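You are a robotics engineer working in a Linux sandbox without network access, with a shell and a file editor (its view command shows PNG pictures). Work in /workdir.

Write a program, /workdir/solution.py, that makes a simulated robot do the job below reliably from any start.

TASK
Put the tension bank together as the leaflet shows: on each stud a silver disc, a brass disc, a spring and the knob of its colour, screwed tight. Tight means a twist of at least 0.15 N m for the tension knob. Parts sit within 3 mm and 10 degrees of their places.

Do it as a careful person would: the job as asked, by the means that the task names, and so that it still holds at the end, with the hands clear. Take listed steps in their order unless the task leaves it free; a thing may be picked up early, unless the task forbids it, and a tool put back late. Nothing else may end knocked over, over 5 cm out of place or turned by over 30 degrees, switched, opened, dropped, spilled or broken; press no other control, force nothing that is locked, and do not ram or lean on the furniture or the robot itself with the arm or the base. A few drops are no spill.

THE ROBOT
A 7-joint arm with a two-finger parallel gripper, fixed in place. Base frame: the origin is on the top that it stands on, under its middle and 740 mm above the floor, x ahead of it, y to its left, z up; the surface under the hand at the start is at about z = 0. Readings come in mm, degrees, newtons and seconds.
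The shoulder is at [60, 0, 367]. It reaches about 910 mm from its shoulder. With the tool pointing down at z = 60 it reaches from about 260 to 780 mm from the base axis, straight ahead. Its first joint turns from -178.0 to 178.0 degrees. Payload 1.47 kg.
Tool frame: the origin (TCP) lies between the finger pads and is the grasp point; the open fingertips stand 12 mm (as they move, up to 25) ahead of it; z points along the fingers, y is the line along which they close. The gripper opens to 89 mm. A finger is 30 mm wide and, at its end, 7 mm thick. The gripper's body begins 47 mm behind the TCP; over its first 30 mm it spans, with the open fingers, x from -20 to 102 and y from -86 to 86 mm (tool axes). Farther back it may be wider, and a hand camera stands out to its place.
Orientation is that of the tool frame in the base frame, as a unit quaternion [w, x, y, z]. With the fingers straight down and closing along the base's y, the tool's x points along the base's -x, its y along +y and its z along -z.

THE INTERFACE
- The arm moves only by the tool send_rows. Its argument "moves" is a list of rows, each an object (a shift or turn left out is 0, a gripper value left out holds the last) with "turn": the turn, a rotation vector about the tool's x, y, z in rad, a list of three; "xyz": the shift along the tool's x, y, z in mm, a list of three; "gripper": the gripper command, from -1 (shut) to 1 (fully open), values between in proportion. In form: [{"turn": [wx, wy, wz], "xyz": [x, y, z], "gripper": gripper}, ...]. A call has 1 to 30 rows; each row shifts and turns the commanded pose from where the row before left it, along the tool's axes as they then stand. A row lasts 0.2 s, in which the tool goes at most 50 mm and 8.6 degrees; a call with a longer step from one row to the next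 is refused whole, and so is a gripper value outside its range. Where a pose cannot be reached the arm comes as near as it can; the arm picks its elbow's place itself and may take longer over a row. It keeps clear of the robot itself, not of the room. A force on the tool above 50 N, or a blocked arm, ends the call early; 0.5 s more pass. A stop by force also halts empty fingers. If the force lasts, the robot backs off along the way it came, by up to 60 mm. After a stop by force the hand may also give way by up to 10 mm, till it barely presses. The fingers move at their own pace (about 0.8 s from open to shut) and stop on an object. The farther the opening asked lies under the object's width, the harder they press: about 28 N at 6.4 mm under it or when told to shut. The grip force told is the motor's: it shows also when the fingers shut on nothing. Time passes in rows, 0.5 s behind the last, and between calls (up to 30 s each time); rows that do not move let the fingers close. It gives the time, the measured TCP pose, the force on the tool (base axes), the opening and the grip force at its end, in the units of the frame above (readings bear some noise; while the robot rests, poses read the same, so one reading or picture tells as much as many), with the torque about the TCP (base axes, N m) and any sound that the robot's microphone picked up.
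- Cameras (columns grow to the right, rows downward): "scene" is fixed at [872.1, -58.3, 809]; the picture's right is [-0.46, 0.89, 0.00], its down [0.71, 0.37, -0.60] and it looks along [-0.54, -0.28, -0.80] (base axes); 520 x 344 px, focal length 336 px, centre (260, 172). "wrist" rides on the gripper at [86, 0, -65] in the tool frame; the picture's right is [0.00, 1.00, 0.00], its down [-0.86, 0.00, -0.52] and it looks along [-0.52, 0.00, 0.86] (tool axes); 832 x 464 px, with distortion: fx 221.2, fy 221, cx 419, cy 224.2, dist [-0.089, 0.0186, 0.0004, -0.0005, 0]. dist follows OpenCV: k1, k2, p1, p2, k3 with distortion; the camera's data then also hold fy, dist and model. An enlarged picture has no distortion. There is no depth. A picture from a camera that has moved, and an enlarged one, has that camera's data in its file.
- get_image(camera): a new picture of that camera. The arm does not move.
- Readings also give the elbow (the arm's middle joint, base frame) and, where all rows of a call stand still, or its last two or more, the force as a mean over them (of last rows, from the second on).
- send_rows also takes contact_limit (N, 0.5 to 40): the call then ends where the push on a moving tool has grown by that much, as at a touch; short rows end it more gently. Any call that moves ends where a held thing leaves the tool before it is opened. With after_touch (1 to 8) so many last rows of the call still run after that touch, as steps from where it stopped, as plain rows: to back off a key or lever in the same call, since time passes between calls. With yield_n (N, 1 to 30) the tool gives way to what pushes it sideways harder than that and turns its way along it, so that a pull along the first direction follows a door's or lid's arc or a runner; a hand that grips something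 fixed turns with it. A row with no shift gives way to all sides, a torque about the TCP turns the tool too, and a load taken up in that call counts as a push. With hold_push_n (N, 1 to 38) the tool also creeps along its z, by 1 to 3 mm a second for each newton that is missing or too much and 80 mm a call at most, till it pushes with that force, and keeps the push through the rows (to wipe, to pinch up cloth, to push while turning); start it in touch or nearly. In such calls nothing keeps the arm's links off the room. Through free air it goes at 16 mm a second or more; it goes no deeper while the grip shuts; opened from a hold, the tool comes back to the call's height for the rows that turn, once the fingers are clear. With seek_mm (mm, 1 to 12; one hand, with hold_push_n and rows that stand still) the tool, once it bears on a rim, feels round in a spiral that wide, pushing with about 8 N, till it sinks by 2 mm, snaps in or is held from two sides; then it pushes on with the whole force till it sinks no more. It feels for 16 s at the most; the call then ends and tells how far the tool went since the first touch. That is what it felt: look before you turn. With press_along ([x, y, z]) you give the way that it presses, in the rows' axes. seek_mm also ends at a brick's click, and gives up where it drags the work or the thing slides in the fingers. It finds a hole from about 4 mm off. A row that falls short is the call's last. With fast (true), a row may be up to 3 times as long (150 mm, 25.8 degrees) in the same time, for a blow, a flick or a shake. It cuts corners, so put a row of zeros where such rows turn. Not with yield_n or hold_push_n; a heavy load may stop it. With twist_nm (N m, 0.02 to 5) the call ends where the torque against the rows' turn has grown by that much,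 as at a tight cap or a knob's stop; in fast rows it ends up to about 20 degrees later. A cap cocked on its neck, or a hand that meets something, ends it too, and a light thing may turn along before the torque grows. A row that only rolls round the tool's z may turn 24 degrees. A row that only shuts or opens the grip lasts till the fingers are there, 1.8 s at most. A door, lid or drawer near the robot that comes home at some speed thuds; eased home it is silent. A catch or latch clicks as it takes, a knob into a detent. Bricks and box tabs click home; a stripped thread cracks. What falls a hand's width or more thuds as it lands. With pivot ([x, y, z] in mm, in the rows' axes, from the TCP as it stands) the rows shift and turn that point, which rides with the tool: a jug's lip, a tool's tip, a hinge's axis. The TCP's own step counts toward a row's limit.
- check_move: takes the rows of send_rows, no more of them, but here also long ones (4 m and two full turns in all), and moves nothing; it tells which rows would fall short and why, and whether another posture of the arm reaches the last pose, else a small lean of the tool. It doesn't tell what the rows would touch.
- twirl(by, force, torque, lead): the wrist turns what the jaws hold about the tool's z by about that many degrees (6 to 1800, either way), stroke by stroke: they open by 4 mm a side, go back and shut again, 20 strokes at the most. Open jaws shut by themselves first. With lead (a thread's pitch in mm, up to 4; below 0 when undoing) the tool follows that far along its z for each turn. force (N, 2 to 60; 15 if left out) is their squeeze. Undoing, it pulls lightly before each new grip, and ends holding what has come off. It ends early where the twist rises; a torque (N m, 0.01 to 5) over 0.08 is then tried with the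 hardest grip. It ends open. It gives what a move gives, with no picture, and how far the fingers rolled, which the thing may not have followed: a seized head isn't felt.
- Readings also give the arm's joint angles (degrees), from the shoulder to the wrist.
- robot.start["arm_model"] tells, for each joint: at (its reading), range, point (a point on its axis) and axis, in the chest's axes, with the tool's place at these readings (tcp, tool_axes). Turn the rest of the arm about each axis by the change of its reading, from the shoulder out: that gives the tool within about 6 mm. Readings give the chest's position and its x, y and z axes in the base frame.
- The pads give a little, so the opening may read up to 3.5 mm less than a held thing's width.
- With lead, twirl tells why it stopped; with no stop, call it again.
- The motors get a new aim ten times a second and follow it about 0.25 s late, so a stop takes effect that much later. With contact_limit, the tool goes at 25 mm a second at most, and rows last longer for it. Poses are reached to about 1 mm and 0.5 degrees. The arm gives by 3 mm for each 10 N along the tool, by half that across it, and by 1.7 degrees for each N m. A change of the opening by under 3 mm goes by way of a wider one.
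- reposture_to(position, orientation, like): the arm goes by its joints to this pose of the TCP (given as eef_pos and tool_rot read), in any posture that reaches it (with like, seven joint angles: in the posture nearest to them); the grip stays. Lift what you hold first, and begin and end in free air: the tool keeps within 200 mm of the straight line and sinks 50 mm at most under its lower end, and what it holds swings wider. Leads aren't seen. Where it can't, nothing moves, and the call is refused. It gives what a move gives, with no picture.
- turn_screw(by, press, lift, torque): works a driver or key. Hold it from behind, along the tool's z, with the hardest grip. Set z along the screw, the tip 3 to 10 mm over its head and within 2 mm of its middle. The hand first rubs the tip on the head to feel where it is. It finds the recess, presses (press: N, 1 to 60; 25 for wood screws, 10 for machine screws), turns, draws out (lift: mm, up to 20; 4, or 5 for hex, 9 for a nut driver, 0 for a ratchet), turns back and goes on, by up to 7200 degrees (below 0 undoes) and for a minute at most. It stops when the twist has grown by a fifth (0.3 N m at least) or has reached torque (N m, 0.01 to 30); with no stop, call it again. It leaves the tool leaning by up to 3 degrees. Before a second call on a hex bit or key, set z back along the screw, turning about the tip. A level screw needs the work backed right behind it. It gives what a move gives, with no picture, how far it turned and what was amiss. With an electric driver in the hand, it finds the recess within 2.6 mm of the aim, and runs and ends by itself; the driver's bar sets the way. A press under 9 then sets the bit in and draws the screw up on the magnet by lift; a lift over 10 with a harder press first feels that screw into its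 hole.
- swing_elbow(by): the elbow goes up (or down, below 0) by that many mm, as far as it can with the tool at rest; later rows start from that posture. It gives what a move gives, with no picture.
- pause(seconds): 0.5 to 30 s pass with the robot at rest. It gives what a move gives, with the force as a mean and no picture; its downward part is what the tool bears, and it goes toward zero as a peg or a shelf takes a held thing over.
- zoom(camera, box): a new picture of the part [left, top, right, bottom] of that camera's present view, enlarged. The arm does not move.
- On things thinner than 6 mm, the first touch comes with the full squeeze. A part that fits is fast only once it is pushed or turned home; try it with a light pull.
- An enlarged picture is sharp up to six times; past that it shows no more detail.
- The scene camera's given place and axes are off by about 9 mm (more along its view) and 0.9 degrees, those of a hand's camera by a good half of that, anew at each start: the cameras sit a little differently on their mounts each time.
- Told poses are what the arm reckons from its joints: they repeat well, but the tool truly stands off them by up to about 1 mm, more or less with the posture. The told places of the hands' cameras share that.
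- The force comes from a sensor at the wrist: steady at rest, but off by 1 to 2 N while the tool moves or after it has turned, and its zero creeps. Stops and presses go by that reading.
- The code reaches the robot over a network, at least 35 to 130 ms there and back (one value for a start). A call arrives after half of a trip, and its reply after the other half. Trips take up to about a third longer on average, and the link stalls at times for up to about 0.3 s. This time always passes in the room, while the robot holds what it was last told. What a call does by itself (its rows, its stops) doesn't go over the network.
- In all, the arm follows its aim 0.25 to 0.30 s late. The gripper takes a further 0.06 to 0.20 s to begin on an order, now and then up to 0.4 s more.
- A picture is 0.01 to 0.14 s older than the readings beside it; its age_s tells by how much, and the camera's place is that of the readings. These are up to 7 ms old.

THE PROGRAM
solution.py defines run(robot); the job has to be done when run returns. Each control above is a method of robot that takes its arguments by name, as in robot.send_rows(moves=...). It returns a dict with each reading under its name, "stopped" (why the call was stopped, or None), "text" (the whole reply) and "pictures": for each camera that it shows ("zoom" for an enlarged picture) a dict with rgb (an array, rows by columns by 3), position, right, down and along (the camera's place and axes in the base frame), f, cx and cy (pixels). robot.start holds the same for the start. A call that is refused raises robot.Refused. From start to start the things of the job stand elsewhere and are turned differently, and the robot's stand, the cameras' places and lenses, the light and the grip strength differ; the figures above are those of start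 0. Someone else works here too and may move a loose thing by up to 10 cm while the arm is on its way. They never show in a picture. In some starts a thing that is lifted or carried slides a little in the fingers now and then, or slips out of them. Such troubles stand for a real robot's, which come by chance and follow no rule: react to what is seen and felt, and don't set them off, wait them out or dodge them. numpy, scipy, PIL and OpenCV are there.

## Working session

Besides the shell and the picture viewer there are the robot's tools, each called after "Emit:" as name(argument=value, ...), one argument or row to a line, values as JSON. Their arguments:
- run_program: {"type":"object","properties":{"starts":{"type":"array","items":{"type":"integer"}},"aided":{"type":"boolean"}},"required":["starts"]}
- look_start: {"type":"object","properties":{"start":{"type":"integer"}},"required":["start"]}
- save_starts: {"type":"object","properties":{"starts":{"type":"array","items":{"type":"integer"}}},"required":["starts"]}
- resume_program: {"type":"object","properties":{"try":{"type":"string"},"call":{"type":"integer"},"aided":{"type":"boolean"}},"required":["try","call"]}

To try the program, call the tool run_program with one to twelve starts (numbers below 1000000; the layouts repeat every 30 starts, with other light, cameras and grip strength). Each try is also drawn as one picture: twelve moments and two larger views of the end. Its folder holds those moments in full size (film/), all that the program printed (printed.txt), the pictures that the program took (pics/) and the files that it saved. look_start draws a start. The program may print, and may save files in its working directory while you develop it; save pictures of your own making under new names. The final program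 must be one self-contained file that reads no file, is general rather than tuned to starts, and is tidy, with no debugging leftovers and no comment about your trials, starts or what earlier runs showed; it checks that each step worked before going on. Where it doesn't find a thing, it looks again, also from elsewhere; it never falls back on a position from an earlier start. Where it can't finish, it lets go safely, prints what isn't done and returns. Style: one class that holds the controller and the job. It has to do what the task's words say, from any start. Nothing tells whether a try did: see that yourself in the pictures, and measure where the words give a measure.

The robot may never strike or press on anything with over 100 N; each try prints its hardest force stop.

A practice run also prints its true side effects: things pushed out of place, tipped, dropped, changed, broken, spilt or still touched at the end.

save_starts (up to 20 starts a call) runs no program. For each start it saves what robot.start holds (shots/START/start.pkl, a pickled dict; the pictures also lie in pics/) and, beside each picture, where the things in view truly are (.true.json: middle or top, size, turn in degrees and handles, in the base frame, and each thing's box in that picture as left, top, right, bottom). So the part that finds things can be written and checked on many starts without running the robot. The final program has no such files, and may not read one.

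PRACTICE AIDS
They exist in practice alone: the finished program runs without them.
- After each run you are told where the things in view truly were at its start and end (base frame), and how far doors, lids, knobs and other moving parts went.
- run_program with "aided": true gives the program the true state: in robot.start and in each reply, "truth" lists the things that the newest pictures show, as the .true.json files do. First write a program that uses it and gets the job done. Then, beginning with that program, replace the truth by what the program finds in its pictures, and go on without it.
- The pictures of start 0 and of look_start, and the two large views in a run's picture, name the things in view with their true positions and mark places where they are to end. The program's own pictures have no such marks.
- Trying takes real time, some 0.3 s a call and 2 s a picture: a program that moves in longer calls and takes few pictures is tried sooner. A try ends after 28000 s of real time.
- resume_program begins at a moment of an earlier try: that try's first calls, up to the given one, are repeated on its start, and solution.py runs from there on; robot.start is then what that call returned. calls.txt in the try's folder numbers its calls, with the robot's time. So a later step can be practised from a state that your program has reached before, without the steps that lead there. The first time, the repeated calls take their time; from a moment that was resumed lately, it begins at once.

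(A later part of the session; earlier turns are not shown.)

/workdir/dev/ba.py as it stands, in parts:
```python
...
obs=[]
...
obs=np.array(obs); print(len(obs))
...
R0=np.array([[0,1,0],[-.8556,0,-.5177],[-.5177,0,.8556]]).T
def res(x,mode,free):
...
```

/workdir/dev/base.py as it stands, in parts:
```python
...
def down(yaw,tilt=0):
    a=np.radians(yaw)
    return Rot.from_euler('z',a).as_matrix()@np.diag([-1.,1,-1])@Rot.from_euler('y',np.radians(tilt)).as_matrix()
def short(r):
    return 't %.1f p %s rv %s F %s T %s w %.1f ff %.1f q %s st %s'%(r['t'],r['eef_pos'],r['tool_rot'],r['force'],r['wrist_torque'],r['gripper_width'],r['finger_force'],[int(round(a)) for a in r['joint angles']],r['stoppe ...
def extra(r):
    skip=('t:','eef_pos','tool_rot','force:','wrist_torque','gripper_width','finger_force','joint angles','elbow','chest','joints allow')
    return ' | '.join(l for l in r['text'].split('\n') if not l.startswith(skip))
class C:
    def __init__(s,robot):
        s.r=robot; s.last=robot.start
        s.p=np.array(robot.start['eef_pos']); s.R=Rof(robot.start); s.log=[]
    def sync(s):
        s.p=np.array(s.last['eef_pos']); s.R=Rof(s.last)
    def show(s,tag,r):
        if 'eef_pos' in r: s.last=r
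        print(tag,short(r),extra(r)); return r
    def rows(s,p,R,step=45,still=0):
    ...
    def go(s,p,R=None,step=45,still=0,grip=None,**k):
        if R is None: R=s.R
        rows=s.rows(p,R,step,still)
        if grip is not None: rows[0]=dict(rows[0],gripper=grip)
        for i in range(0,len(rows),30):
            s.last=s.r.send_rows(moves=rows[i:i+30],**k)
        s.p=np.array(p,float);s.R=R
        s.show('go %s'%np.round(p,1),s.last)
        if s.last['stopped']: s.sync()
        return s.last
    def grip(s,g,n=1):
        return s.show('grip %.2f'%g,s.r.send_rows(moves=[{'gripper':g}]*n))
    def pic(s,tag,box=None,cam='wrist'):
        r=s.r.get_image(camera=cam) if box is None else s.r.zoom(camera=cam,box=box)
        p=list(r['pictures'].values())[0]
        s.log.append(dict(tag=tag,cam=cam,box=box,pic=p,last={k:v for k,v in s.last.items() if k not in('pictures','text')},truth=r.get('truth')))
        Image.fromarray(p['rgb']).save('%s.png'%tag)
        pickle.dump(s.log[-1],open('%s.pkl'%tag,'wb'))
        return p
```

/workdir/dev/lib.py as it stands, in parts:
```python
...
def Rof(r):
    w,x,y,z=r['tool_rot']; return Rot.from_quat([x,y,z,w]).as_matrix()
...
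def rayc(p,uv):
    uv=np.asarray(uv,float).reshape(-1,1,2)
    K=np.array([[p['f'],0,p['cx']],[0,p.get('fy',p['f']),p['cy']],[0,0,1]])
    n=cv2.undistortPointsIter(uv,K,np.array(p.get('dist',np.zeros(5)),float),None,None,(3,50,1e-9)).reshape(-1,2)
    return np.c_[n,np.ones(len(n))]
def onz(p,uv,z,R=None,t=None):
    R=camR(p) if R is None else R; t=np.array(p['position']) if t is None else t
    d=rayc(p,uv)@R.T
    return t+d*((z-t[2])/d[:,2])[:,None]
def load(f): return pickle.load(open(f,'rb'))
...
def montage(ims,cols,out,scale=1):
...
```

```bash
cd /workdir; cat >> dev/ba.py <<'E'
E
sed -i 's/^for mode in(.cam.,.eef.):/for mode in("eef",):/; s/for free in (0,1)/for free in (0,)/' dev/ba.py; cat >> dev/ba.py <<'E'
x=s.x
def pose(d):
    Rt=Rof(d['last']); R=Rt@R0; t=d['last']['eef_pos']+Rt@[86,0,-65]
    return R@Rot.from_rotvec(x[3:6]/100).as_matrix(), t+R@x[:3]
print('cam in tool',np.array([86,0,-65])+R0@x[:3])
# per view offsets
r=res(x,'eef',0)
for i in range(len(D)):
    m=I==i
    if m.sum(): print(i,m.sum(),np.array([np.median(r[m&(obs[:,2]==1)])-np.median(r[m&(obs[:,2]==-1)]),np.median(r[m&(obs[:,3]==1)])-np.median(r[m&(obs[:,3]==-1)])])/2,end='; ')
print()
def tri(L):
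    A=np.zeros((3,3));b=np.zeros(3)
    for d,uv in L:
        R,t=pose(d); v=R@rayc(d['pic'],uv)[0]; v/=np.linalg.norm(v); M=np.eye(3)-np.outer(v,v); A+=M;b+=M@t
    return np.linalg.solve(A,b)
a=load('/workdir/runs/005_start21/stud.pkl');b=load('/workdir/runs/005_start21/stud2.pkl')
print('tip',tri([(a,(401.5,299)),(b,(401,233))])-B)
for uv in [(401.5,299),(37,303),(767,296)]: print(onz(a['pic'],uv,67,*pose(a))-B)
print('foot',onz(a['pic'],[(391,180),(415,180)],27,*pose(a))-B)
print('tip flat',onz(a['pic'],[(390,299),(413,299),(386,292),(418,292)],67,*pose(a))-B)
print('guides',onz(a['pic'],[(188,95),(510,92)],35,*pose(a))-B, tri([(a,(510,92)),(b,(1330-832,76))])-B)
print('label',onz(a['pic'],[(347,276),(463,274.5),(462,311),(350,313)],27.85,*pose(a))-B)
print('label',onz(b['pic'],[(347,274.5),(462,274),(462,319.5),(348,321)],27.85,*pose(b))-B)
# fingers: ray directions in the tool frame
for n,pts in (('f32',[(269,675-464),(299,675-464),(311,683-464),(322,788-464),(489,682-464),(482,788-464),(223,746-464),(577,745-464)]),('f00',[(1197-832,677-464),(1266-832,676-464),(1155-832,747-464),(1308-832,748-464)])):
    d=load('/workdir/runs/005_start21/%s.pkl'%n); R=R0@Rot.from_rotvec(x[3:6]/100).as_matrix(); t=np.array([86,0,-65])+R0@x[:3]
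    v=rayc(d['pic'],pts)@R.T
    print(n,(t+v*((15-t[0])/v[:,0])[:,None]).round(1).tolist())
d=load('/workdir/runs/005_start21/stand.pkl')
print('stand',onz(d['pic'],[(790-520,496-344),(683-520,420-344),(520-520,650-344)],100), onz(d['pic'],[(794-520,517-344)],70),onz(d['pic'],[(645-520,435-344)],100))
E
python3 dev/ba.py | tail -n +3
```

```text
eef 0 [  2.41   0.93   1.38  -0.39   0.03   0.87   0.02 -31.12  27.85   0.06  65.15  13.83   5.61] rms 0.2961827516815708
cam in tool [ 84.49   2.41 -64.3 ]
0 80 [0.06 0.01]; 1 80 [ 0.35 -0.03]; 2 80 [-0.2   0.74]; 3 80 [ 0.01 -0.1 ]; 4 80 [ 0.03 -0.08]; 5 60 [ 0.04 -0.05]; 6 80 [ 0.03 -0.06]; 7 77 [-0.17  0.27]; 9 40 [0.   0.59]; 10 39 [0.4 1.1]; 11 40 [-0.49  0.11]; 12 79 [0.01 0.01]; 13 77 [-0.31  0.05]; 14 60 [ 0.23 -0.33]; 
tip [-32.64  -0.32  66.68]
[[-32.6   -0.04  67.  ]]
[[-97.44   0.12  67.  ]]
[[32.65 -0.43 67.  ]]
foot [[-35.18   0.4   27.  ]
 [-29.76   0.32  27.  ]]
tip flat [[-34.64  -0.01  67.  ]
 [-30.55  -0.07  67.  ]
 [-35.31   1.62  67.  ]
 [-29.65   1.53  67.  ]]
guides [[-74.54  25.57  35.  ]
 [-10.82  25.36  35.  ]] [-10.27  23.85  31.68]
label [[-46.59 -26.38  27.85]
 [-18.27 -26.37  27.85]
 [-18.21 -38.13  27.85]
 [-46.52 -38.32  27.85]]
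label [[-46.67 -25.83  27.85]
 [-18.35 -25.98  27.85]
 [-18.36 -37.76  27.85]
 [-46.64 -37.86  27.85]]
f32 [[15.0, -23.1, 22.5], [15.0, -17.7, 22.4], [15.0, -15.3, 20.1], [15.0, -10.6, -3.2], [15.0, 15.7, 20.0], [15.0, 12.1, -3.4], [15.0, -26.8, 5.2], [15.0, 27.5, 4.8]]
f00 [[15.0, -6.0, 21.7], [15.0, 6.2, 21.8], [15.0, -11.4, 4.8], [15.0, 12.0, 4.3]]
stand [[ 139.22  220.28  100.  ]
 [ -95.87  226.12  100.  ]
 [ 132.95 -104.92  100.  ]] [[141.4  217.84  70.  ]] [[-102.87  174.27  100.  ]]
```

```bash
cd /workdir; python3 - <<'E'
s=open('dev/base.py').read()
s=s.replace("        print(tag,short(r),extra(r)); return r","        log(tag,short(r),extra(r)); return r")
s=s.replace("class C:","def log(*a):\n    with open('log.txt','a') as f: print(*a,file=f)\nclass C:")
s+='''
    def settle(s,p,R=None,n=3):
        if R is None: R=s.R
        p=np.array(p,float); s.go(p,R,still=2)
        for i in range(n):
            e=p-s.last['eef_pos']
            if np.linalg.norm(e)<.25: break
            s.go(s.p+e,R,still=2)
def W(w): return w/44.5-1
def tr(r,near,name=None):
    T=[t for t in r['truth'] if name is None or name in t['name']]
    t=min(T,key=lambda t:np.hypot(t['centre'][0]-near[0],t['centre'][1]-near[1]))
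    return {k:v for k,v in t.items() if k not in('size','box')}
'''
open('dev/base.py','w').write(s)
E
cat dev/base.py > solution.py; cat >> solution.py <<'E'
def run(robot):
    c=C(robot)
    R=down(-180); S=np.array([412.5,335.])
    c.go([300,300,200],R,grip=W(0))
    c.go([300,260,45],R,still=2)
    c.go([300,260,25],R,step=2,contact_limit=4)
    c.show('pause',robot.pause(seconds=.5))
    c.go([300,260,60],R,grip=W(50))
    for k,(name,P,tip,foot,seat) in enumerate([('lower',(250,355),13,16,28),('upper',(640,355),13,16,33),('spring',(469,146),9.5,8,38),('knob',(654,188),12,8,54)]):
        c.go([*c.p[:2],120]); c.go([*P,120],grip=W(50))
        c.settle([*P,tip+24.5])
        c.pic('pre%d'%k,[350,190,490,300])
        c.grip(W([27,27,17,23][k]),3)
        c.pic('got%d'%k,[350,190,490,300])
        c.go([*c.p[:2],120],still=2)
        c.pic('held%d'%k,[350,190,490,300]); log(tr(c.last,P,name))
        h=tip+24.5-foot
        c.go([*S,120]); c.settle([*S,67+h+4])
        c.pic('over%d'%k,[350,190,490,300]); log(tr(c.last,S,name))
        c.go([*c.p[:2],max(seat+h+6,36+24.5)if k<3 else 67+h-6],step=2,contact_limit=4)
        c.show('pause',robot.pause(seconds=.5))
        c.pic('down%d'%k,[350,190,490,300]); log(tr(c.last,S,name))
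        if k==3: break
        c.grip(W(42),3)
        c.go([*c.p[:2],120],still=2)
        r=robot.get_image(camera='wrist'); log(tr(r,S,name))
    for i in range(6):
        r=c.show('twirl',robot.twirl(by=720,force=15,torque=.2,lead=1.0)); c.sync()
        c.pic('tw%d'%i,[350,190,490,300]); log(tr(c.last,S,'knob'),tr(c.last,S,'spring'))
    c.grip(W(50)); c.go([*c.p[:2],130],still=2)
    c.pic('end',[350,150,490,300])
E
```

```text
(no output)
```

Emit:
run_program(
  starts=[21],
  aided=true,
)

```text
start 21: the program ran to its end; ended at 250 s after 139 calls; force stops 1, the hardest at 50 N; side effects: none; picture: runs/006_start21/film.png
truly, at the start (base frame, mm): lower tension disc middle [250.0, 420.0, 19.0], turned 0.0 degrees; upper tension disc middle [640.0, 420.0, 19.0], turned 0.0 degrees; cone spring middle [484.0, 448.0, 16.0], turned -90.0 degrees; lower tension disc middle [185.0, 420.0, 19.0], turned 0.0 degrees; upper tension disc middle [705.0, 420.0, 19.0], turned 0.0 degrees; cone spring middle [113.0, 404.0, 16.0], turned 38.0 degrees; lower tension disc middle [250.0, 355.0, 19.0], turned 0.0 degrees; upper tension disc middle [640.0, 355.0, 19.0], turned 0.0 degrees; cone spring middle [513.0, 132.0, 8.0], turned -45.0 degrees; lower tension disc middle [185.0, 355.0, 19.0], turned 0.0 degrees; upper tension disc middle [705.0, 355.0, 19.0], turned 0.0 degrees; cone spring middle [469.0, 146.0, 16.0], turned -94.0 degrees; tension knob middle [678.0, 292.0, 16.0], turned -19.0 degrees; tension knob middle [654.0, 188.0, 16.0], turned -22.0 degrees; tension knob middle [753.0, 397.0, 16.0], turned 165.0 degrees; tension knob middle [390.0, 421.0, 16.0], turned -98.0 degrees
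truly, at the end (base frame, mm): lower tension disc middle [250.0, 420.0, 19.0], turned 0.0 degrees; upper tension disc middle [640.0, 420.0, 19.0], turned 0.0 degrees; cone spring middle [484.0, 448.0, 16.0], turned -90.0 degrees; lower tension disc middle [185.0, 420.0, 19.0], turned 0.0 degrees; upper tension disc middle [705.0, 420.0, 19.0], turned 0.0 degrees; cone spring middle [113.0, 404.0, 16.0], turned 38.0 degrees; lower tension disc middle [259.0, 330.0, 11.0], turned 19.0 degrees; upper tension disc middle [640.0, 355.0, 19.0], turned 0.0 degrees; cone spring middle [513.0, 132.0, 8.0], turned -45.0 degrees; lower tension disc middle [185.0, 355.0, 19.0], turned 0.0 degrees; upper tension disc middle [705.0, 355.0, 19.0], turned 0.0 degrees; cone spring middle [469.0, 146.0, 16.0], turned -94.0 degrees; tension knob middle [678.0, 292.0, 16.0], turned -19.0 degrees; tension knob middle [654.0, 188.0, 16.0], turned -22.0 degrees; tension knob middle [753.0, 397.0, 16.0], turned 165.0 degrees; tension knob middle [390.0, 421.0, 16.0], turned -98.0 degrees
```

```bash
cd /workdir/runs/006_start21; sed -e 's/ rv \[[^]]*\]//; s/ q \[[^]]*\]//; s/ mean force.*//' log.txt | cut -c1-220 | head -48
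```

```text
go [300 300 200] t 4.3 p [262.5, 344.5, 232.4] F [-0.3, 0.0, -0.5] T [-0.01, -0.05, 0.01] w 0.0 ff 22.9 st None out of reach, approached as far as the arm can: row 15 (row 15: joint 7 at its end (1 is at the shoulder); s
go [300 260  45] t 6.2 p [226.0, 329.8, 77.3] F [-0.3, 0.1, -0.6] T [-0.03, -0.06, 0.01] w 0.0 ff 23.2 st None
go [300 260  25] t 8.8 p [226.1, 330.1, 57.1] F [-0.1, 0.1, 0.4] T [-0.01, -0.03, 0.0] w 0.0 ff 22.8 st None 
pause t 10.0 p [226.1, 330.1, 57.3] F [-0.2, 0.2, 0.2] T [-0.03, -0.03, 0.01] w 0.0 ff 22.4 st None
go [300 260  60] t 11.3 p [224.8, 330.2, 92.8] F [0.5, 0.3, 0.5] T [-0.04, 0.08, 0.0] w 49.9 ff 0.1 st None 
go [300. 260. 120.] t 12.4 p [225.1, 330.3, 152.5] F [-0.3, 0.3, -0.1] T [-0.04, -0.05, 0.0] w 49.9 ff 0.1 st None 
go [250 355 120] t 13.5 p [250.6, 356.0, 151.6] F [-0.1, 0.1, 0.4] T [-0.01, -0.02, -0.01] w 49.9 ff 0.1 st None out of reach, approached as far as the arm can: row 2 (row 2: joint 7 at its end (1 is at the shoulder); sh
go [250.  355.   37.5] t 14.9 p [250.2, 355.1, 69.3] F [-0.3, 0.3, 0.4] T [-0.05, -0.05, 0.0] w 49.9 ff 0.0 st None
go [249.8 354.9   5.7] t 16.2 p [249.9, 355.2, 37.5] F [0.1, 0.1, 0.3] T [-0.01, 0.02, 0.0] w 49.9 ff 0.1 st None
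grip -0.39 t 18.2 p [251.3, 355.9, 37.7] F [2.5, 0.6, 0.3] T [0.02, -0.05, 0.0] w 31.2 ff 13.0 st None
go [249.8 354.9 120. ] t 20.3 p [250.2, 355.7, 151.9] F [0.0, 0.1, 0.3] T [-0.02, 0.01, 0.0] w 31.2 ff 13.6 st None
{'name': 'lower tension disc', 'centre': [249.0, 354.0, 133.0], 'yaw': 2.0, 'tilt': 0, 'foot_top_z': [130.0, 135.0]}
go [412.5 335.  120. ] t 21.5 p [253.4, 344.5, 149.9] F [-0.1, 0.3, 0.4] T [-0.05, 0.0, 0.0] w 31.2 ff 12.8 st None out of reach, approached as far as the arm can: row 1 (row 1: joint 7 at its end (1 is at the shoulder);
go [412.5 335.   92.5] t 22.8 p [253.3, 344.4, 123.1] F [0.1, 0.3, 0.1] T [-0.05, 0.02, 0.02] w 31.2 ff 13.6 st None
go [571.7 325.6  61.9] t 23.6 p [255.3, 340.8, 122.1] F [0.8, 0.2, 0.1] T [-0.04, 0.11, 0.0] w 31.2 ff 13.0 st None out of reach, approached as far as the arm can: row 1 (row 1: joint 7 at its end (1 is at the shoulder);
go [728.9 319.8  32.3] t 24.5 p [257.1, 335.4, 121.2] F [0.1, 0.4, 0.3] T [-0.05, 0.01, 0.0] w 31.2 ff 13.3 st None out of reach, approached as far as the arm can: row 1 (row 1: joint 7 at its end (1 is at the shoulder);
go [884.3 319.4   3.6] t 25.3 p [260.4, 330.4, 120.0] F [0.1, 0.3, 0.3] T [-0.04, 0.02, 0.01] w 31.2 ff 13.2 st None out of reach, approached as far as the arm can: row 1 (row 1: joint 7 at its end (1 is at the shoulder)
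{'name': 'lower tension disc', 'centre': [259.0, 329.0, 101.0], 'yaw': -1.0, 'tilt': 1, 'foot_top_z': [98.0, 104.0]}
go [884.3 319.4  60.5] t 32.2 p [260.2, 330.9, 178.8] F [0.1, -0.2, -0.4] T [0.03, 0.01, -0.01] w 31.2 ff 13.1 st None 
pause t 33.3 p [260.1, 330.8, 178.6] F [-0.1, 0.0, -0.3] T [0.01, -0.01, -0.01] w 31.2 ff 13.6 st None
{'name': 'lower tension disc', 'centre': [259.0, 330.0, 159.0], 'yaw': -1.0, 'tilt': 1, 'foot_top_z': [157.0, 162.0]}
grip -0.06 t 35.1 p [260.1, 330.8, 178.6] F [-0.2, 0.0, 0.0] T [0.0, -0.04, -0.01] w 42.4 ff 0.0 st None
go [884.3 319.4 120. ] t 36.6 p [260.1, 331.8, 238.2] F [-0.2, 0.0, -0.7] T [0.0, -0.04, -0.01] w 42.4 ff 0.1 st None
{'name': 'lower tension disc', 'centre': [259.0, 330.0, 11.0], 'yaw': 19.0, 'tilt': 0, 'foot_top_z': [8.0, 13.0]}
go [884.3 319.4 120. ] t 37.6 p [260.1, 331.8, 238.1] F [0.0, -0.1, -0.5] T [0.02, -0.01, -0.01] w 42.4 ff 0.2 st None
go [640 355 120] t 39.0 p [243.3, 445.1, 236.9] F [0.1, -0.4, -0.2] T [0.06, -0.01, 0.0] w 50.4 ff 0.1 st None out of reach, approached as far as the arm can: row 3 (row 3: joint 1, 7 at its end (1 is at the shoulder); s
go [640.  355.   37.5] t 40.0 p [242.5, 443.0, 192.2] F [-0.3, -0.2, -0.3] T [0.03, -0.05, 0.0] w 50.4 ff 0.0 st None out of reach, approached as far as the arm can: row 2 (row 2: joint 1, 7 at its end (1 is at the shoul
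go [1037.5  267.  -117.2] t 41.8 p [254.7, 289.4, 133.5] F [-0.1, 0.2, -0.2] T [-0.02, -0.02, -0.01] w 50.4 ff 0.1 st None out of reach, approached as far as the arm can: row 4 (row 4: joint 7 at its end (1 is at the sho
go [1422.8  332.6 -213.2] t 42.6 p [259.1, 279.5, 130.2] F [-0.1, 0.0, -0.2] T [0.01, -0.02, 0.0] w 50.4 ff 0.1 st None out of reach, approached as far as the arm can: row 1 (row 1: joint 7 at its end (1 is at the should
go [1803.7  408.1 -305.9] t 43.5 p [263.0, 270.9, 128.7] F [-0.3, -0.2, -0.7] T [0.03, -0.06, -0.01] w 50.4 ff 0.1 st None out of reach, approached as far as the arm can: row 1 (row 1: joint 7 at its end (1 is at the sho
grip -0.39 t 45.5 p [262.8, 271.0, 128.7] F [0.0, -0.2, -0.2] T [0.04, -0.01, -0.01] w 26.4 ff 0.0 st None
go [1803.7  408.1  120. ] t 49.0 p [259.6, 278.2, 553.9] F [-0.1, -0.2, -0.1] T [0.03, -0.03, -0.01] w 26.4 ff 0.1 st None
{'name': 'upper tension disc', 'centre': [640.0, 355.0, 19.0], 'yaw': 0.0, 'tilt': 0, 'foot_top_z': [16.0, 21.0]}
go [412.5 335.  120. ] t 51.4 p [244.6, 329.5, 553.4] F [0.0, 0.2, -0.3] T [-0.02, 0.0, -0.02] w 26.4 ff 0.1 st stopped in row 1: the arm was blocked (hand on something outside); the commanded pose is now the measured on
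go [412.5 335.   92.5] t 52.4 p [252.3, 330.2, 533.5] F [0.0, 0.2, -0.5] T [-0.02, -0.01, -0.02] w 26.4 ff 0.0 st stopped in row 2: the arm was blocked; the commanded pose is now the measured one the wrist leant on somet
go [412.5 335.   92.5] t 54.3 p [266.6, 317.4, 497.2] F [0.0, 0.0, 0.0] T [0.0, -0.01, -0.02] w 26.4 ff 0.0 st stopped in row 3: the arm was blocked; the commanded pose is now the measured one the wrist leant on somethin
go [412.5 335.   92.5] t 56.0 p [331.7, 324.7, 316.0] F [-0.5, -0.2, -0.3] T [0.03, -0.08, -0.01] w 26.4 ff 0.1 st None out of reach, approached as far as the arm can: row 5 (row 5: joint 1, 7 at its end (1 is at the sho
go [ 493.3  345.3 -131. ] t 56.8 p [331.3, 324.8, 313.7] F [-0.4, 0.1, -0.2] T [-0.01, -0.08, -0.01] w 26.4 ff 0.1 st None out of reach, approached as far as the arm can: row 1 (row 1: joint 1, 7 at its end (1 is at the 
{'name': 'upper tension disc', 'centre': [640.0, 355.0, 19.0], 'yaw': 0.0, 'tilt': 0, 'foot_top_z': [16.0, 21.0]}
go [493.3 345.3  60.5] t 75.2 p [325.8, 324.4, 459.5] F [0.2, 0.1, 0.0] T [-0.01, 0.04, 0.0] w 26.4 ff 0.0 st None hardest press of base, trunk or arm so far: 42 N | stops so far: 4, the hardest at 50 N
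pause t 76.3 p [325.8, 324.4, 459.4] F [0.4, 0.0, -0.2] T [-0.01, 0.06, 0.0] w 26.4 ff 0.0 st None
{'name': 'upper tension disc', 'centre': [640.0, 355.0, 19.0], 'yaw': 0.0, 'tilt': 0, 'foot_top_z': [16.0, 21.0]}
grip -0.06 t 78.3 p [325.8, 324.4, 459.4] F [0.2, 0.2, -0.2] T [-0.04, 0.03, 0.0] w 42.4 ff 0.1 st None
go [493.3 345.3 120. ] t 79.1 p [325.8, 324.4, 459.4] F [0.1, 0.2, -0.3] T [-0.03, 0.02, 0.0] w 42.4 ff 0.0 st None out of reach, approached as far as the arm can: row 1 (row 1: joint 1, 7 at its end (1 is at the shoulde
{'name': 'upper tension disc', 'centre': [640.0, 355.0, 19.0], 'yaw': 0.0, 'tilt': 0, 'foot_top_z': [16.0, 21.0]}
go [493.3 345.3 120. ] t 80.1 p [325.8, 324.4, 459.4] F [0.3, 0.2, -0.2] T [-0.03, 0.04, -0.01] w 42.4 ff 0.1 st None
go [469 146 120] t 81.8 p [296.2, 125.0, 459.6] F [-0.1, 0.2, 0.5] T [-0.04, 0.0, 0.0] w 50.4 ff 0.0 st None hardest press of base, trunk or arm so far: 42 N | stops so far: 4, the hardest at 50 N
go [469. 146.  34.] t 83.2 p [296.2, 126.2, 373.6] F [0.0, 0.1, 0.0] T [-0.01, 0.0, 0.01] w 50.4 ff 0.1 st None
```

```bash
cd /workdir; python3 - <<'E'
s=open('dev/base.py').read()
s=s.replace("        if s.last['stopped']: s.sync()\n","        if 'out of reach' in s.last['text'] or 'blocked' in s.last['text']: raise RuntimeError(s.last['text'])\n        if s.last['stopped']: s.sync()\n")
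open('dev/base.py','w').write(s)
s=open('solution.py').read()
s=s[s.index('def run(robot)'):]
s=s.replace("    c.go([300,300,200],R,grip=W(0))","    c.go([300,300,220],down(-90))\n    c.go([300,300,200],R,grip=W(0))")
open('solution.py','w').write(open('dev/base.py').read()+s)
E
```

```text
(no output)
```

Emit:
run_program(
  starts=[21],
  aided=true,
)

```text
start 21: the program ran to its end; ended at 149 s after 110 calls; force stops 0; side effects: none; picture: runs/007_start21/film.png
truly, at the start (base frame, mm): lower tension disc middle [250.0, 420.0, 19.0], turned 0.0 degrees; upper tension disc middle [640.0, 420.0, 19.0], turned 0.0 degrees; cone spring middle [484.0, 448.0, 16.0], turned -90.0 degrees; lower tension disc middle [185.0, 420.0, 19.0], turned 0.0 degrees; upper tension disc middle [705.0, 420.0, 19.0], turned 0.0 degrees; cone spring middle [113.0, 404.0, 16.0], turned 38.0 degrees; lower tension disc middle [250.0, 355.0, 19.0], turned 0.0 degrees; upper tension disc middle [640.0, 355.0, 19.0], turned 0.0 degrees; cone spring middle [513.0, 132.0, 8.0], turned -45.0 degrees; lower tension disc middle [185.0, 355.0, 19.0], turned 0.0 degrees; upper tension disc middle [705.0, 355.0, 19.0], turned 0.0 degrees; cone spring middle [469.0, 146.0, 16.0], turned -94.0 degrees; tension knob middle [678.0, 292.0, 16.0], turned -19.0 degrees; tension knob middle [654.0, 188.0, 16.0], turned -22.0 degrees; tension knob middle [753.0, 397.0, 16.0], turned 165.0 degrees; tension knob middle [390.0, 421.0, 16.0], turned -98.0 degrees
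truly, at the end (base frame, mm): lower tension disc middle [250.0, 420.0, 19.0], turned 0.0 degrees; upper tension disc middle [640.0, 420.0, 19.0], turned 0.0 degrees; cone spring middle [484.0, 448.0, 16.0], turned -90.0 degrees; lower tension disc middle [185.0, 420.0, 19.0], turned 0.0 degrees; upper tension disc middle [705.0, 420.0, 19.0], turned 0.0 degrees; cone spring middle [113.0, 404.0, 16.0], turned 38.0 degrees; lower tension disc middle [413.0, 335.0, 31.0], turned 0.0 degrees; upper tension disc middle [413.0, 335.0, 36.0], turned -1.0 degrees; cone spring middle [513.0, 132.0, 8.0], turned -45.0 degrees; lower tension disc middle [185.0, 355.0, 19.0], turned 0.0 degrees; upper tension disc middle [705.0, 355.0, 19.0], turned 0.0 degrees; cone spring middle [413.0, 334.0, 46.0], turned -96.0 degrees; tension knob middle [678.0, 292.0, 16.0], turned -19.0 degrees; tension knob middle [736.0, 232.0, 16.0], turned -4.0 degrees; tension knob middle [753.0, 397.0, 16.0], turned 165.0 degrees; tension knob middle [390.0, 421.0, 16.0], turned -98.0 degrees
```

```bash
cd /workdir/runs/007_start21; sed -e 's/ rv \[[^]]*\]//; s/ q \[[^]]*\]//; s/ mean force.*//; s/ st None//; s/ T \[[^]]*\]//; s/.name.: //; s/, .foot_top_z.//' log.txt | cut -c1-260 | grep -v "120. *\] t" | awk 'NR<=62 || /twirl/' ; python3 - <<'E'
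import sys; sys.path.insert(0,'/workdir/dev')
from lib import *
montage([Image.open(f'{n}{k}.png') for k in range(3) for n in ('pre','held','over','down')],4,'/workdir/dev/m.png',.5)
E
```

```text
go [300 300 220] t 3.0 p [300.1, 299.5, 220.7] F [0.9, -0.1, 0.5] w 88.8 ff 0.1 
go [300 300 200] t 6.1 p [300.0, 300.1, 199.4] F [0.5, 0.2, 0.5] w 0.0 ff 23.2 
go [300 260  45] t 8.0 p [300.1, 260.5, 45.0] F [0.6, 0.4, 0.3] w 0.0 ff 22.6
go [300 260  25] t 10.3 p [300.3, 260.5, 31.6] F [-0.2, -0.8, 0.2] w 0.0 ff 22.7 st stopped in row 9: the force on the tool changed by as much as was asked; the commanded pose now lies on the row's line, as far along as the tool got stopped in row 9: the force
pause t 11.4 p [300.2, 260.3, 31.6] F [0.3, -0.3, 0.2] w 0.0 ff 22.7
go [300 260  60] t 12.8 p [299.6, 260.0, 60.3] F [0.0, -0.2, -0.1] w 49.6 ff 0.0 
go [250 355 120] t 15.3 p [248.8, 354.6, 120.0] F [0.2, -0.1, 0.2] w 49.6 ff 0.1 
go [250.  355.   37.5] t 16.7 p [249.4, 354.6, 37.1] F [0.1, -0.4, 0.3] w 49.6 ff 0.2
go [250.6 355.4  37.9] t 18.0 p [250.1, 355.5, 38.2] F [0.1, -0.2, 0.1] w 49.6 ff 0.0
go [250.5 354.9  37.2] t 19.3 p [250.1, 355.4, 37.2] F [0.1, -0.7, 0.1] w 49.6 ff 0.1
go [250.4 354.5  37.5] t 20.5 p [249.9, 354.0, 37.3] F [0.4, -0.5, 0.3] w 49.6 ff 0.1
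grip -0.39 t 23.1 p [249.9, 354.5, 37.4] F [0.1, 0.0, 0.2] w 31.9 ff 16.1
{'lower tension disc', 'centre': [250.0, 354.0, 101.0], 'yaw': 0.0, 'tilt': 0: [99.0, 104.0]}
go [412.5 335.   92.5] t 28.1 p [411.6, 334.6, 92.3] F [-0.2, -0.1, -0.1] w 31.9 ff 16.4
go [413.4 335.4  92.7] t 29.3 p [412.5, 335.5, 92.3] F [-0.1, 0.0, 0.0] w 31.9 ff 16.0
go [413.4 334.9  92.9] t 30.6 p [413.1, 334.6, 93.2] F [0.3, -0.5, -0.2] w 31.9 ff 15.6
go [412.8 335.3  92.2] t 31.9 p [412.4, 335.2, 92.2] F [0.0, -0.5, 0.0] w 31.9 ff 16.3
{'lower tension disc', 'centre': [412.0, 335.0, 74.0], 'yaw': 0.0, 'tilt': 0: [71.0, 76.0]}
go [412.8 335.3  60.5] t 36.1 p [412.2, 334.8, 59.7] F [-0.1, 0.6, -0.7] w 31.9 ff 16.2 
pause t 37.2 p [412.4, 334.9, 60.1] F [0.0, 0.6, -0.7] w 31.9 ff 15.8
{'lower tension disc', 'centre': [412.0, 335.0, 42.0], 'yaw': 0.0, 'tilt': 0: [39.0, 44.0]}
grip -0.06 t 39.0 p [412.4, 334.9, 60.0] F [0.2, 0.3, -0.4] w 42.0 ff 0.1
{'lower tension disc', 'centre': [413.0, 334.0, 31.0], 'yaw': 0.0, 'tilt': 0: [28.0, 33.0]}
go [640 355 120] t 43.3 p [639.0, 354.4, 119.8] F [0.3, 0.3, -0.5] w 49.9 ff 0.1 
go [640.  355.   37.5] t 44.8 p [639.4, 355.4, 38.0] F [-0.1, 0.1, -0.2] w 49.9 ff 0.0
go [640.6 354.6  37. ] t 46.0 p [640.2, 354.8, 37.2] F [0.4, 0.0, -0.3] w 49.9 ff 0.2
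go [640.4 354.8  37.3] t 47.3 p [640.1, 354.8, 37.3] F [0.5, 0.0, -0.2] w 49.9 ff 0.0
go [640.3 355.   37.5] t 48.6 p [640.0, 354.8, 38.0] F [0.0, -0.2, 0.1] w 49.9 ff 0.1
grip -0.39 t 50.6 p [640.0, 354.8, 37.8] F [0.2, 0.4, 0.2] w 31.9 ff 16.1
{'upper tension disc', 'centre': [640.0, 355.0, 101.0], 'yaw': 0.0, 'tilt': 1: [98.0, 104.0]}
go [412.5 335.   92.5] t 56.0 p [411.7, 334.8, 92.5] F [-0.3, 0.1, -0.2] w 31.9 ff 15.9
go [413.3 335.2  92.5] t 57.2 p [412.4, 335.5, 92.1] F [-0.2, 0.1, -0.4] w 31.9 ff 16.6
go [413.4 334.7  92.9] t 58.5 p [413.1, 334.9, 93.0] F [0.1, 0.4, -0.4] w 31.9 ff 16.1
go [412.8 334.8  92.4] t 59.7 p [411.6, 334.9, 92.0] F [0.1, 0.6, -0.2] w 31.9 ff 16.0
{'upper tension disc', 'centre': [412.0, 334.0, 72.0], 'yaw': 0.0, 'tilt': 1: [69.0, 75.0]}
go [412.8 334.8  60.5] t 64.0 p [411.9, 335.2, 60.0] F [0.1, -0.8, -0.1] w 31.9 ff 16.1 
pause t 65.1 p [412.0, 335.2, 60.2] F [-0.1, -0.7, -0.1] w 31.9 ff 16.5
{'upper tension disc', 'centre': [413.0, 335.0, 40.0], 'yaw': 0.0, 'tilt': 1: [38.0, 43.0]}
grip -0.06 t 66.9 p [411.9, 335.2, 60.2] F [0.1, -0.8, 0.1] w 42.0 ff 0.0
{'upper tension disc', 'centre': [413.0, 335.0, 36.0], 'yaw': -1.0, 'tilt': 0: [33.0, 38.0]}
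go [469 146 120] t 71.0 p [467.8, 145.8, 120.0] F [-0.1, -0.5, -0.3] w 49.9 ff 0.1 
go [469. 146.  34.] t 72.5 p [468.2, 145.3, 33.5] F [-0.1, -0.6, 0.1] w 49.9 ff 0.0
go [469.8 146.7  34.5] t 73.7 p [469.6, 146.6, 34.6] F [-0.1, -0.3, 0.2] w 49.9 ff 0.1
go [469.2 146.1  33.9] t 75.0 p [468.9, 146.0, 33.4] F [0.2, -0.2, -0.1] w 49.9 ff 0.0
go [469.3 146.1  34.5] t 76.2 p [468.8, 146.0, 34.4] F [0.3, -0.2, -0.3] w 49.9 ff 0.0
grip -0.62 t 78.8 p [468.9, 146.0, 34.4] F [0.2, 0.1, -0.2] w 19.9 ff 8.6
{'cone spring', 'centre': [469.0, 146.0, 101.0], 'yaw': -94.0, 'tilt': 2: [93.0, 110.0]}
go [412.5 335.   97. ] t 83.9 p [411.8, 334.9, 96.6] F [-0.1, -0.5, -0.3] w 19.9 ff 8.3
go [413.2 335.1  97.4] t 85.2 p [411.8, 334.8, 97.8] F [0.0, -0.3, 0.0] w 19.9 ff 7.6
go [413.9 335.3  96.6] t 86.5 p [412.6, 335.6, 96.5] F [0.3, -0.7, 0.0] w 19.9 ff 7.9
go [413.8 334.7  97.1] t 87.7 p [413.2, 334.9, 96.5] F [0.4, -0.8, 0.1] w 19.9 ff 7.6
{'cone spring', 'centre': [413.0, 335.0, 79.0], 'yaw': -94.0, 'tilt': 2: [70.0, 87.0]}
go [413.8 334.7  70. ] t 91.5 p [412.7, 334.3, 70.3] F [-0.3, 0.1, -0.1] w 19.9 ff 8.2 
pause t 92.6 p [412.7, 334.3, 70.6] F [-0.3, 0.2, 0.1] w 19.9 ff 7.2
{'cone spring', 'centre': [413.0, 334.0, 53.0], 'yaw': -94.0, 'tilt': 2: [44.0, 61.0]}
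grip -0.06 t 94.7 p [412.7, 334.3, 70.6] F [-0.1, 0.2, 0.2] w 42.4 ff 0.1
{'cone spring', 'centre': [413.0, 334.0, 46.0], 'yaw': -96.0, 'tilt': 0: [38.0, 54.0]}
go [654 188 120] t 99.2 p [653.1, 188.4, 120.3] F [-0.3, 0.8, -0.1] w 50.4 ff 0.1 
go [654.  188.   36.5] t 100.6 p [653.1, 187.9, 37.1] F [0.1, 0.3, -0.1] w 50.4 ff 0.0
go [654.9 188.1  35.9] t 101.9 p [653.9, 188.8, 36.3] F [0.2, 0.4, 0.0] w 50.4 ff 0.0
go [655.  187.3  36.1] t 103.1 p [654.0, 187.2, 36.3] F [-0.1, 0.2, -0.2] w 50.4 ff 0.0
go [655.  188.1  36.3] t 104.4 p [654.2, 188.8, 37.4] F [0.1, 0.2, -0.1] w 50.4 ff 0.1
twirl t 132.7 p [411.4, 335.2, 90.2] F [0.5, 0.1, -0.4] w 12.8 ff 0.1 st it turns too hard, or the strokes slip, at about 0.02 N m
twirl t 135.6 p [411.4, 335.2, 90.2] F [0.4, 0.3, 0.1] w 0.0 ff 22.6 st the jaws are shut, and hold nothing
twirl t 138.1 p [411.4, 335.2, 90.2] F [0.5, 0.3, 0.2] w 0.0 ff 23.2 st the jaws are shut, and hold nothing
twirl t 140.6 p [411.4, 335.2, 90.2] F [0.4, 0.2, 0.1] w 0.0 ff 22.8 st the jaws are shut, and hold nothing
twirl t 143.2 p [411.4, 335.2, 90.2] F [0.3, 0.3, 0.0] w 0.0 ff 23.1 st the jaws are shut, and hold nothing
twirl t 145.7 p [411.4, 335.2, 90.2] F [0.3, 0.3, 0.0] w 0.0 ff 22.4 st the jaws are shut, and hold nothing
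```

View /workdir/dev/m.png

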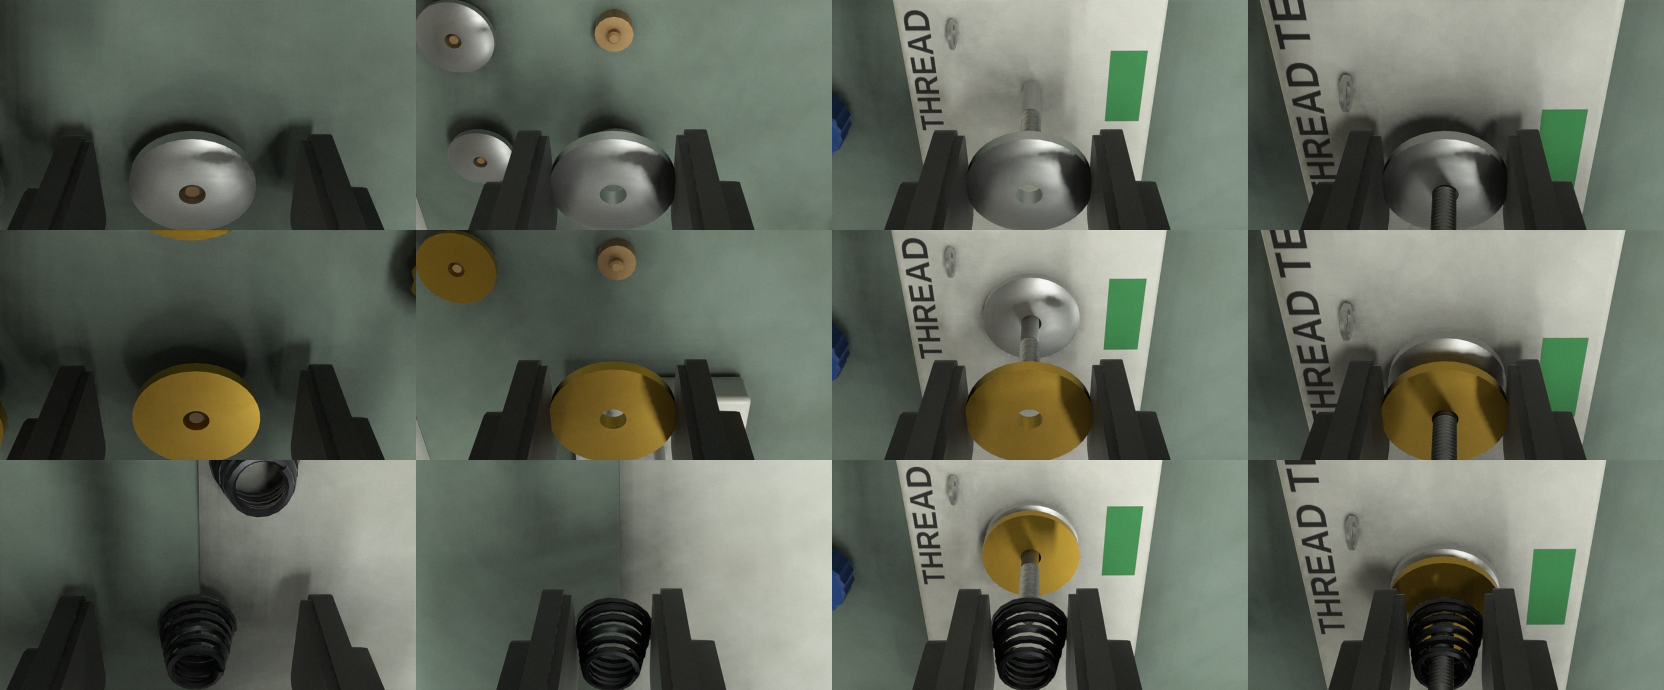

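```bash
cd /workdir; awk '$2>96 && $2<100' runs/007_start21/calls.txt; cat dev/base.py > solution.py; cat >> solution.py <<'E'
def run(robot):
    c=C(robot)
    R=down(-180); S=np.array([412.5,335.])
    k,name,tip,foot=3,'knob',14,8
    c.go([600,230,120],R,grip=W(50),still=2)
    P=tr(c.last,(736,232),'knob')['centre'][:2]
    c.go([*P,100],still=2)
    c.go([*P,tip+24.5],still=4)
    c.pic('pre%d'%k,[350,190,490,300])
    c.grip(W(23),3)
    c.go([*c.p[:2],120],still=2)
    c.pic('held%d'%k,[350,190,490,300]); log(tr(c.last,P,name))
    h=tip+24.5-foot
    c.go([*S,120]); c.go([*S,67+h+4],still=4)
    c.pic('over%d'%k,[350,190,490,300]); log(tr(c.last,S,name))
    c.go([*c.p[:2],67+h-10],step=1,contact_limit=4)
    c.show('pause',robot.pause(seconds=.5))
    c.pic('down%d'%k,[350,190,490,300]); log(tr(c.last,S,name))
    for i in range(8):
        r=c.show('twirl',robot.twirl(by=720,force=15,torque=.2,lead=1.0)); c.sync()
        c.pic('tw%d'%i,[350,190,490,300]); log(tr(c.last,S,'knob'),tr(c.last,S,'spring'))
        if r['stopped']: break
    c.grip(W(50)); c.go([*c.p[:2],130],still=2)
    c.pic('end',[350,150,490,300])
E
```

```text
74 96.1 s send_rows
75 96.2 s get_image
76 97.1 s send_rows
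77 99.2 s send_rows
```

Emit:
resume_program(
  try="007_start21",
  call=77,
  aided=true,
)

```text
start 21: the program ran to its end; ended at 139 s after 18 calls; force stops 0; side effects: none; picture: runs/008_start21/film.png
truly, at the start (base frame, mm): lower tension disc middle [250.0, 420.0, 19.0], turned 0.0 degrees; upper tension disc middle [640.0, 420.0, 19.0], turned 0.0 degrees; cone spring middle [484.0, 448.0, 16.0], turned -90.0 degrees; lower tension disc middle [185.0, 420.0, 19.0], turned 0.0 degrees; upper tension disc middle [705.0, 420.0, 19.0], turned 0.0 degrees; cone spring middle [113.0, 404.0, 16.0], turned 38.0 degrees; lower tension disc middle [250.0, 355.0, 19.0], turned 0.0 degrees; upper tension disc middle [640.0, 355.0, 19.0], turned 0.0 degrees; cone spring middle [513.0, 132.0, 8.0], turned -45.0 degrees; lower tension disc middle [185.0, 355.0, 19.0], turned 0.0 degrees; upper tension disc middle [705.0, 355.0, 19.0], turned 0.0 degrees; cone spring middle [469.0, 146.0, 16.0], turned -94.0 degrees; tension knob middle [678.0, 292.0, 16.0], turned -19.0 degrees; tension knob middle [654.0, 188.0, 16.0], turned -22.0 degrees; tension knob middle [753.0, 397.0, 16.0], turned 165.0 degrees; tension knob middle [390.0, 421.0, 16.0], turned -98.0 degrees
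truly, at the end (base frame, mm): lower tension disc middle [250.0, 420.0, 19.0], turned 0.0 degrees; upper tension disc middle [640.0, 420.0, 19.0], turned 0.0 degrees; cone spring middle [484.0, 448.0, 16.0], turned -90.0 degrees; lower tension disc middle [185.0, 420.0, 19.0], turned 0.0 degrees; upper tension disc middle [705.0, 420.0, 19.0], turned 0.0 degrees; cone spring middle [113.0, 404.0, 16.0], turned 38.0 degrees; lower tension disc middle [413.0, 334.0, 31.0], turned 0.0 degrees; upper tension disc middle [413.0, 335.0, 36.0], turned -1.0 degrees; cone spring middle [513.0, 132.0, 8.0], turned -45.0 degrees; lower tension disc middle [185.0, 355.0, 19.0], turned 0.0 degrees; upper tension disc middle [705.0, 355.0, 19.0], turned 0.0 degrees; cone spring middle [412.0, 334.0, 46.0], turned -96.0 degrees; tension knob middle [376.0, 309.0, 36.0], turned 58.0 degrees; tension knob middle [654.0, 188.0, 16.0], turned -22.0 degrees; tension knob middle [753.0, 397.0, 16.0], turned 165.0 degrees; tension knob middle [390.0, 421.0, 16.0], turned -98.0 degrees
```

```bash
cd /workdir; cat > dev/lg.sh <<'E'
#!/bin/bash
d=$(ls -d /workdir/runs/* | tail -1); echo $d
sed -e 's/ rv \[[^]]*\]//; s/ mean force.*//; s/ st None//; s/.name.: //g; s/, .foot_top_z.//g' $d/log.txt | cut -c1-${1:-330}
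E
chmod +x dev/lg.sh; dev/lg.sh 420
```

```text
/workdir/runs/008_start21
go [600 230 120] t 100.6 p [599.5, 229.7, 119.4] F [0.0, 0.2, -0.1] T [-0.02, 0.0, 0.0] w 50.4 ff 0.0 q [21, 38, 2, 100, -2, 42, 25]
go [678. 292. 100.] t 102.3 p [677.6, 292.3, 100.4] F [-0.1, 0.0, -0.3] T [0.0, -0.02, 0.0] w 50.4 ff 0.0 q [24, 59, 2, 64, -2, 56, 27]
go [678.  292.   38.5] t 104.1 p [677.6, 291.4, 37.9] F [0.0, 0.5, -0.1] T [-0.08, -0.01, 0.0] w 50.4 ff 0.2 q [24, 66, 2, 62, -2, 52, 27]
grip -0.48 t 106.1 p [677.8, 291.4, 38.3] F [-0.2, -0.1, 0.0] T [-0.01, -0.05, 0.0] w 27.1 ff 13.9 q [24, 66, 2, 62, -2, 52, 27]
go [678. 292. 120.] t 107.6 p [677.5, 292.0, 119.6] F [0.0, -0.2, -0.2] T [0.02, 0.0, -0.01] w 27.1 ff 14.7 q [24, 57, 2, 65, -2, 58, 26]
{'tension knob', 'centre': [687.0, 292.0, 97.0], 'yaw': -15.0, 'tilt': 2: [89.0, 106.0]}
go [412.5 335.  120. ] t 110.0 p [411.8, 334.6, 117.7] F [0.2, 0.2, 0.0] T [-0.04, 0.01, 0.0] w 27.1 ff 13.6 q [39, 23, 4, 125, -4, 32, 47] 
go [412.5 335.  101.5] t 111.6 p [412.6, 334.8, 99.5] F [-0.4, 0.0, -0.2] T [0.0, -0.06, 0.0] w 27.1 ff 14.1 q [39, 26, 4, 125, -4, 29, 47]
{'tension knob', 'centre': [421.0, 334.0, 77.0], 'yaw': -15.0, 'tilt': 1: [68.0, 85.0]}
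go [412.5 335.   87.5] t 113.9 p [412.8, 335.1, 97.8] F [0.0, 0.2, 0.0] T [-0.04, 0.01, 0.0] w 27.1 ff 14.0 q [39, 26, 4, 125, -4, 29, 47] st stopped in row 6: the force on the tool changed by as much as was asked; the commanded pose now lies on the row's line, as far along as the tool got stopped in row 6: the force on the tool changed by as much as was asked; the commanded pose now lies on the row's line, as far al
pause t 115.0 p [412.8, 335.1, 97.8] F [0.0, 0.1, 0.0] T [-0.03, 0.0, 0.01] w 27.1 ff 13.9 q [39, 26, 4, 125, -4, 29, 47]
{'tension knob', 'centre': [422.0, 335.0, 75.0], 'yaw': -15.0, 'tilt': 1: [67.0, 83.0]}
twirl t 135.9 p [412.2, 334.1, 95.1] F [0.4, 0.1, -0.1] T [-0.03, 0.06, 0.0] w 0.0 ff 22.6 q [35, 27, 8, 125, -8, 29, 20] st the grip shut on nothing
{'tension knob', 'centre': [376.0, 309.0, 36.0], 'yaw': 58.0, 'tilt': 180: [28.0, 44.0]} {'cone spring', 'centre': [412.0, 334.0, 46.0], 'yaw': -96.0, 'tilt': 0: [38.0, 54.0]}
grip 0.12 t 137.7 p [412.2, 334.0, 95.1] F [0.6, 0.3, 0.0] T [-0.05, 0.08, -0.01] w 49.9 ff 0.1 q [35, 27, 8, 125, -8, 29, 20]
go [412.2 334.1 130. ] t 139.0 p [411.8, 333.8, 129.2] F [0.1, 0.2, -0.3] T [-0.05, 0.03, 0.0] w 49.9 ff 0.1 q [34, 22, 9, 125, -7, 34, 19]
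```

```bash
cd /workdir; python3 - <<'E'
s=open('solution.py').read()
s=s.replace("""    P=tr(c.last,(736,232),'knob')['centre'][:2]
    c.go([*P,100],still=2)
""","""    P=(654,188)
    for i in range(3):
        c.go([*P,100-20*i],still=2)
        P=tr(robot.get_image(camera='wrist'),P,'knob')['centre'][:2]; log(P)
""")
open('solution.py','w').write(s)
s=open('dev/lg.sh').read()
s=s.replace("s/ st None//;","s/ st None//; s/; the commanded pose now.*//; s/ q \\[[^]]*\\]//;")
open('dev/lg.sh','w').write(s)
E
```

```text
(no output)
```

Emit:
resume_program(
  try="007_start21",
  call=77,
  aided=true,
)

```text
start 21: the program ran to its end; ended at 287 s after 29 calls; force stops 0; side effects: none; picture: runs/009_start21/film.png
truly, at the start (base frame, mm): lower tension disc middle [250.0, 420.0, 19.0], turned 0.0 degrees; upper tension disc middle [640.0, 420.0, 19.0], turned 0.0 degrees; cone spring middle [484.0, 448.0, 16.0], turned -90.0 degrees; lower tension disc middle [185.0, 420.0, 19.0], turned 0.0 degrees; upper tension disc middle [705.0, 420.0, 19.0], turned 0.0 degrees; cone spring middle [113.0, 404.0, 16.0], turned 38.0 degrees; lower tension disc middle [250.0, 355.0, 19.0], turned 0.0 degrees; upper tension disc middle [640.0, 355.0, 19.0], turned 0.0 degrees; cone spring middle [513.0, 132.0, 8.0], turned -45.0 degrees; lower tension disc middle [185.0, 355.0, 19.0], turned 0.0 degrees; upper tension disc middle [705.0, 355.0, 19.0], turned 0.0 degrees; cone spring middle [469.0, 146.0, 16.0], turned -94.0 degrees; tension knob middle [678.0, 292.0, 16.0], turned -19.0 degrees; tension knob middle [654.0, 188.0, 16.0], turned -22.0 degrees; tension knob middle [753.0, 397.0, 16.0], turned 165.0 degrees; tension knob middle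 [390.0, 421.0, 16.0], turned -98.0 degrees
truly, at the end (base frame, mm): lower tension disc middle [250.0, 420.0, 19.0], turned 0.0 degrees; upper tension disc middle [640.0, 420.0, 19.0], turned 0.0 degrees; cone spring middle [484.0, 448.0, 16.0], turned -90.0 degrees; lower tension disc middle [185.0, 420.0, 19.0], turned 0.0 degrees; upper tension disc middle [705.0, 420.0, 19.0], turned 0.0 degrees; cone spring middle [113.0, 404.0, 16.0], turned 38.0 degrees; lower tension disc middle [413.0, 334.0, 30.0], turned 0.0 degrees; upper tension disc middle [413.0, 334.0, 35.0], turned -1.0 degrees; cone spring middle [513.0, 132.0, 8.0], turned -45.0 degrees; lower tension disc middle [185.0, 355.0, 19.0], turned 0.0 degrees; upper tension disc middle [705.0, 355.0, 19.0], turned 0.0 degrees; cone spring middle [413.0, 334.0, 46.0], turned -96.0 degrees; tension knob middle [678.0, 292.0, 16.0], turned -19.0 degrees; tension knob middle [413.0, 335.0, 62.0], turned -40.0 degrees; tension knob middle [753.0, 397.0, 16.0], turned 165.0 degrees; tension knob middle [390.0, 421.0, 16.0], turned -98.0 degrees
```

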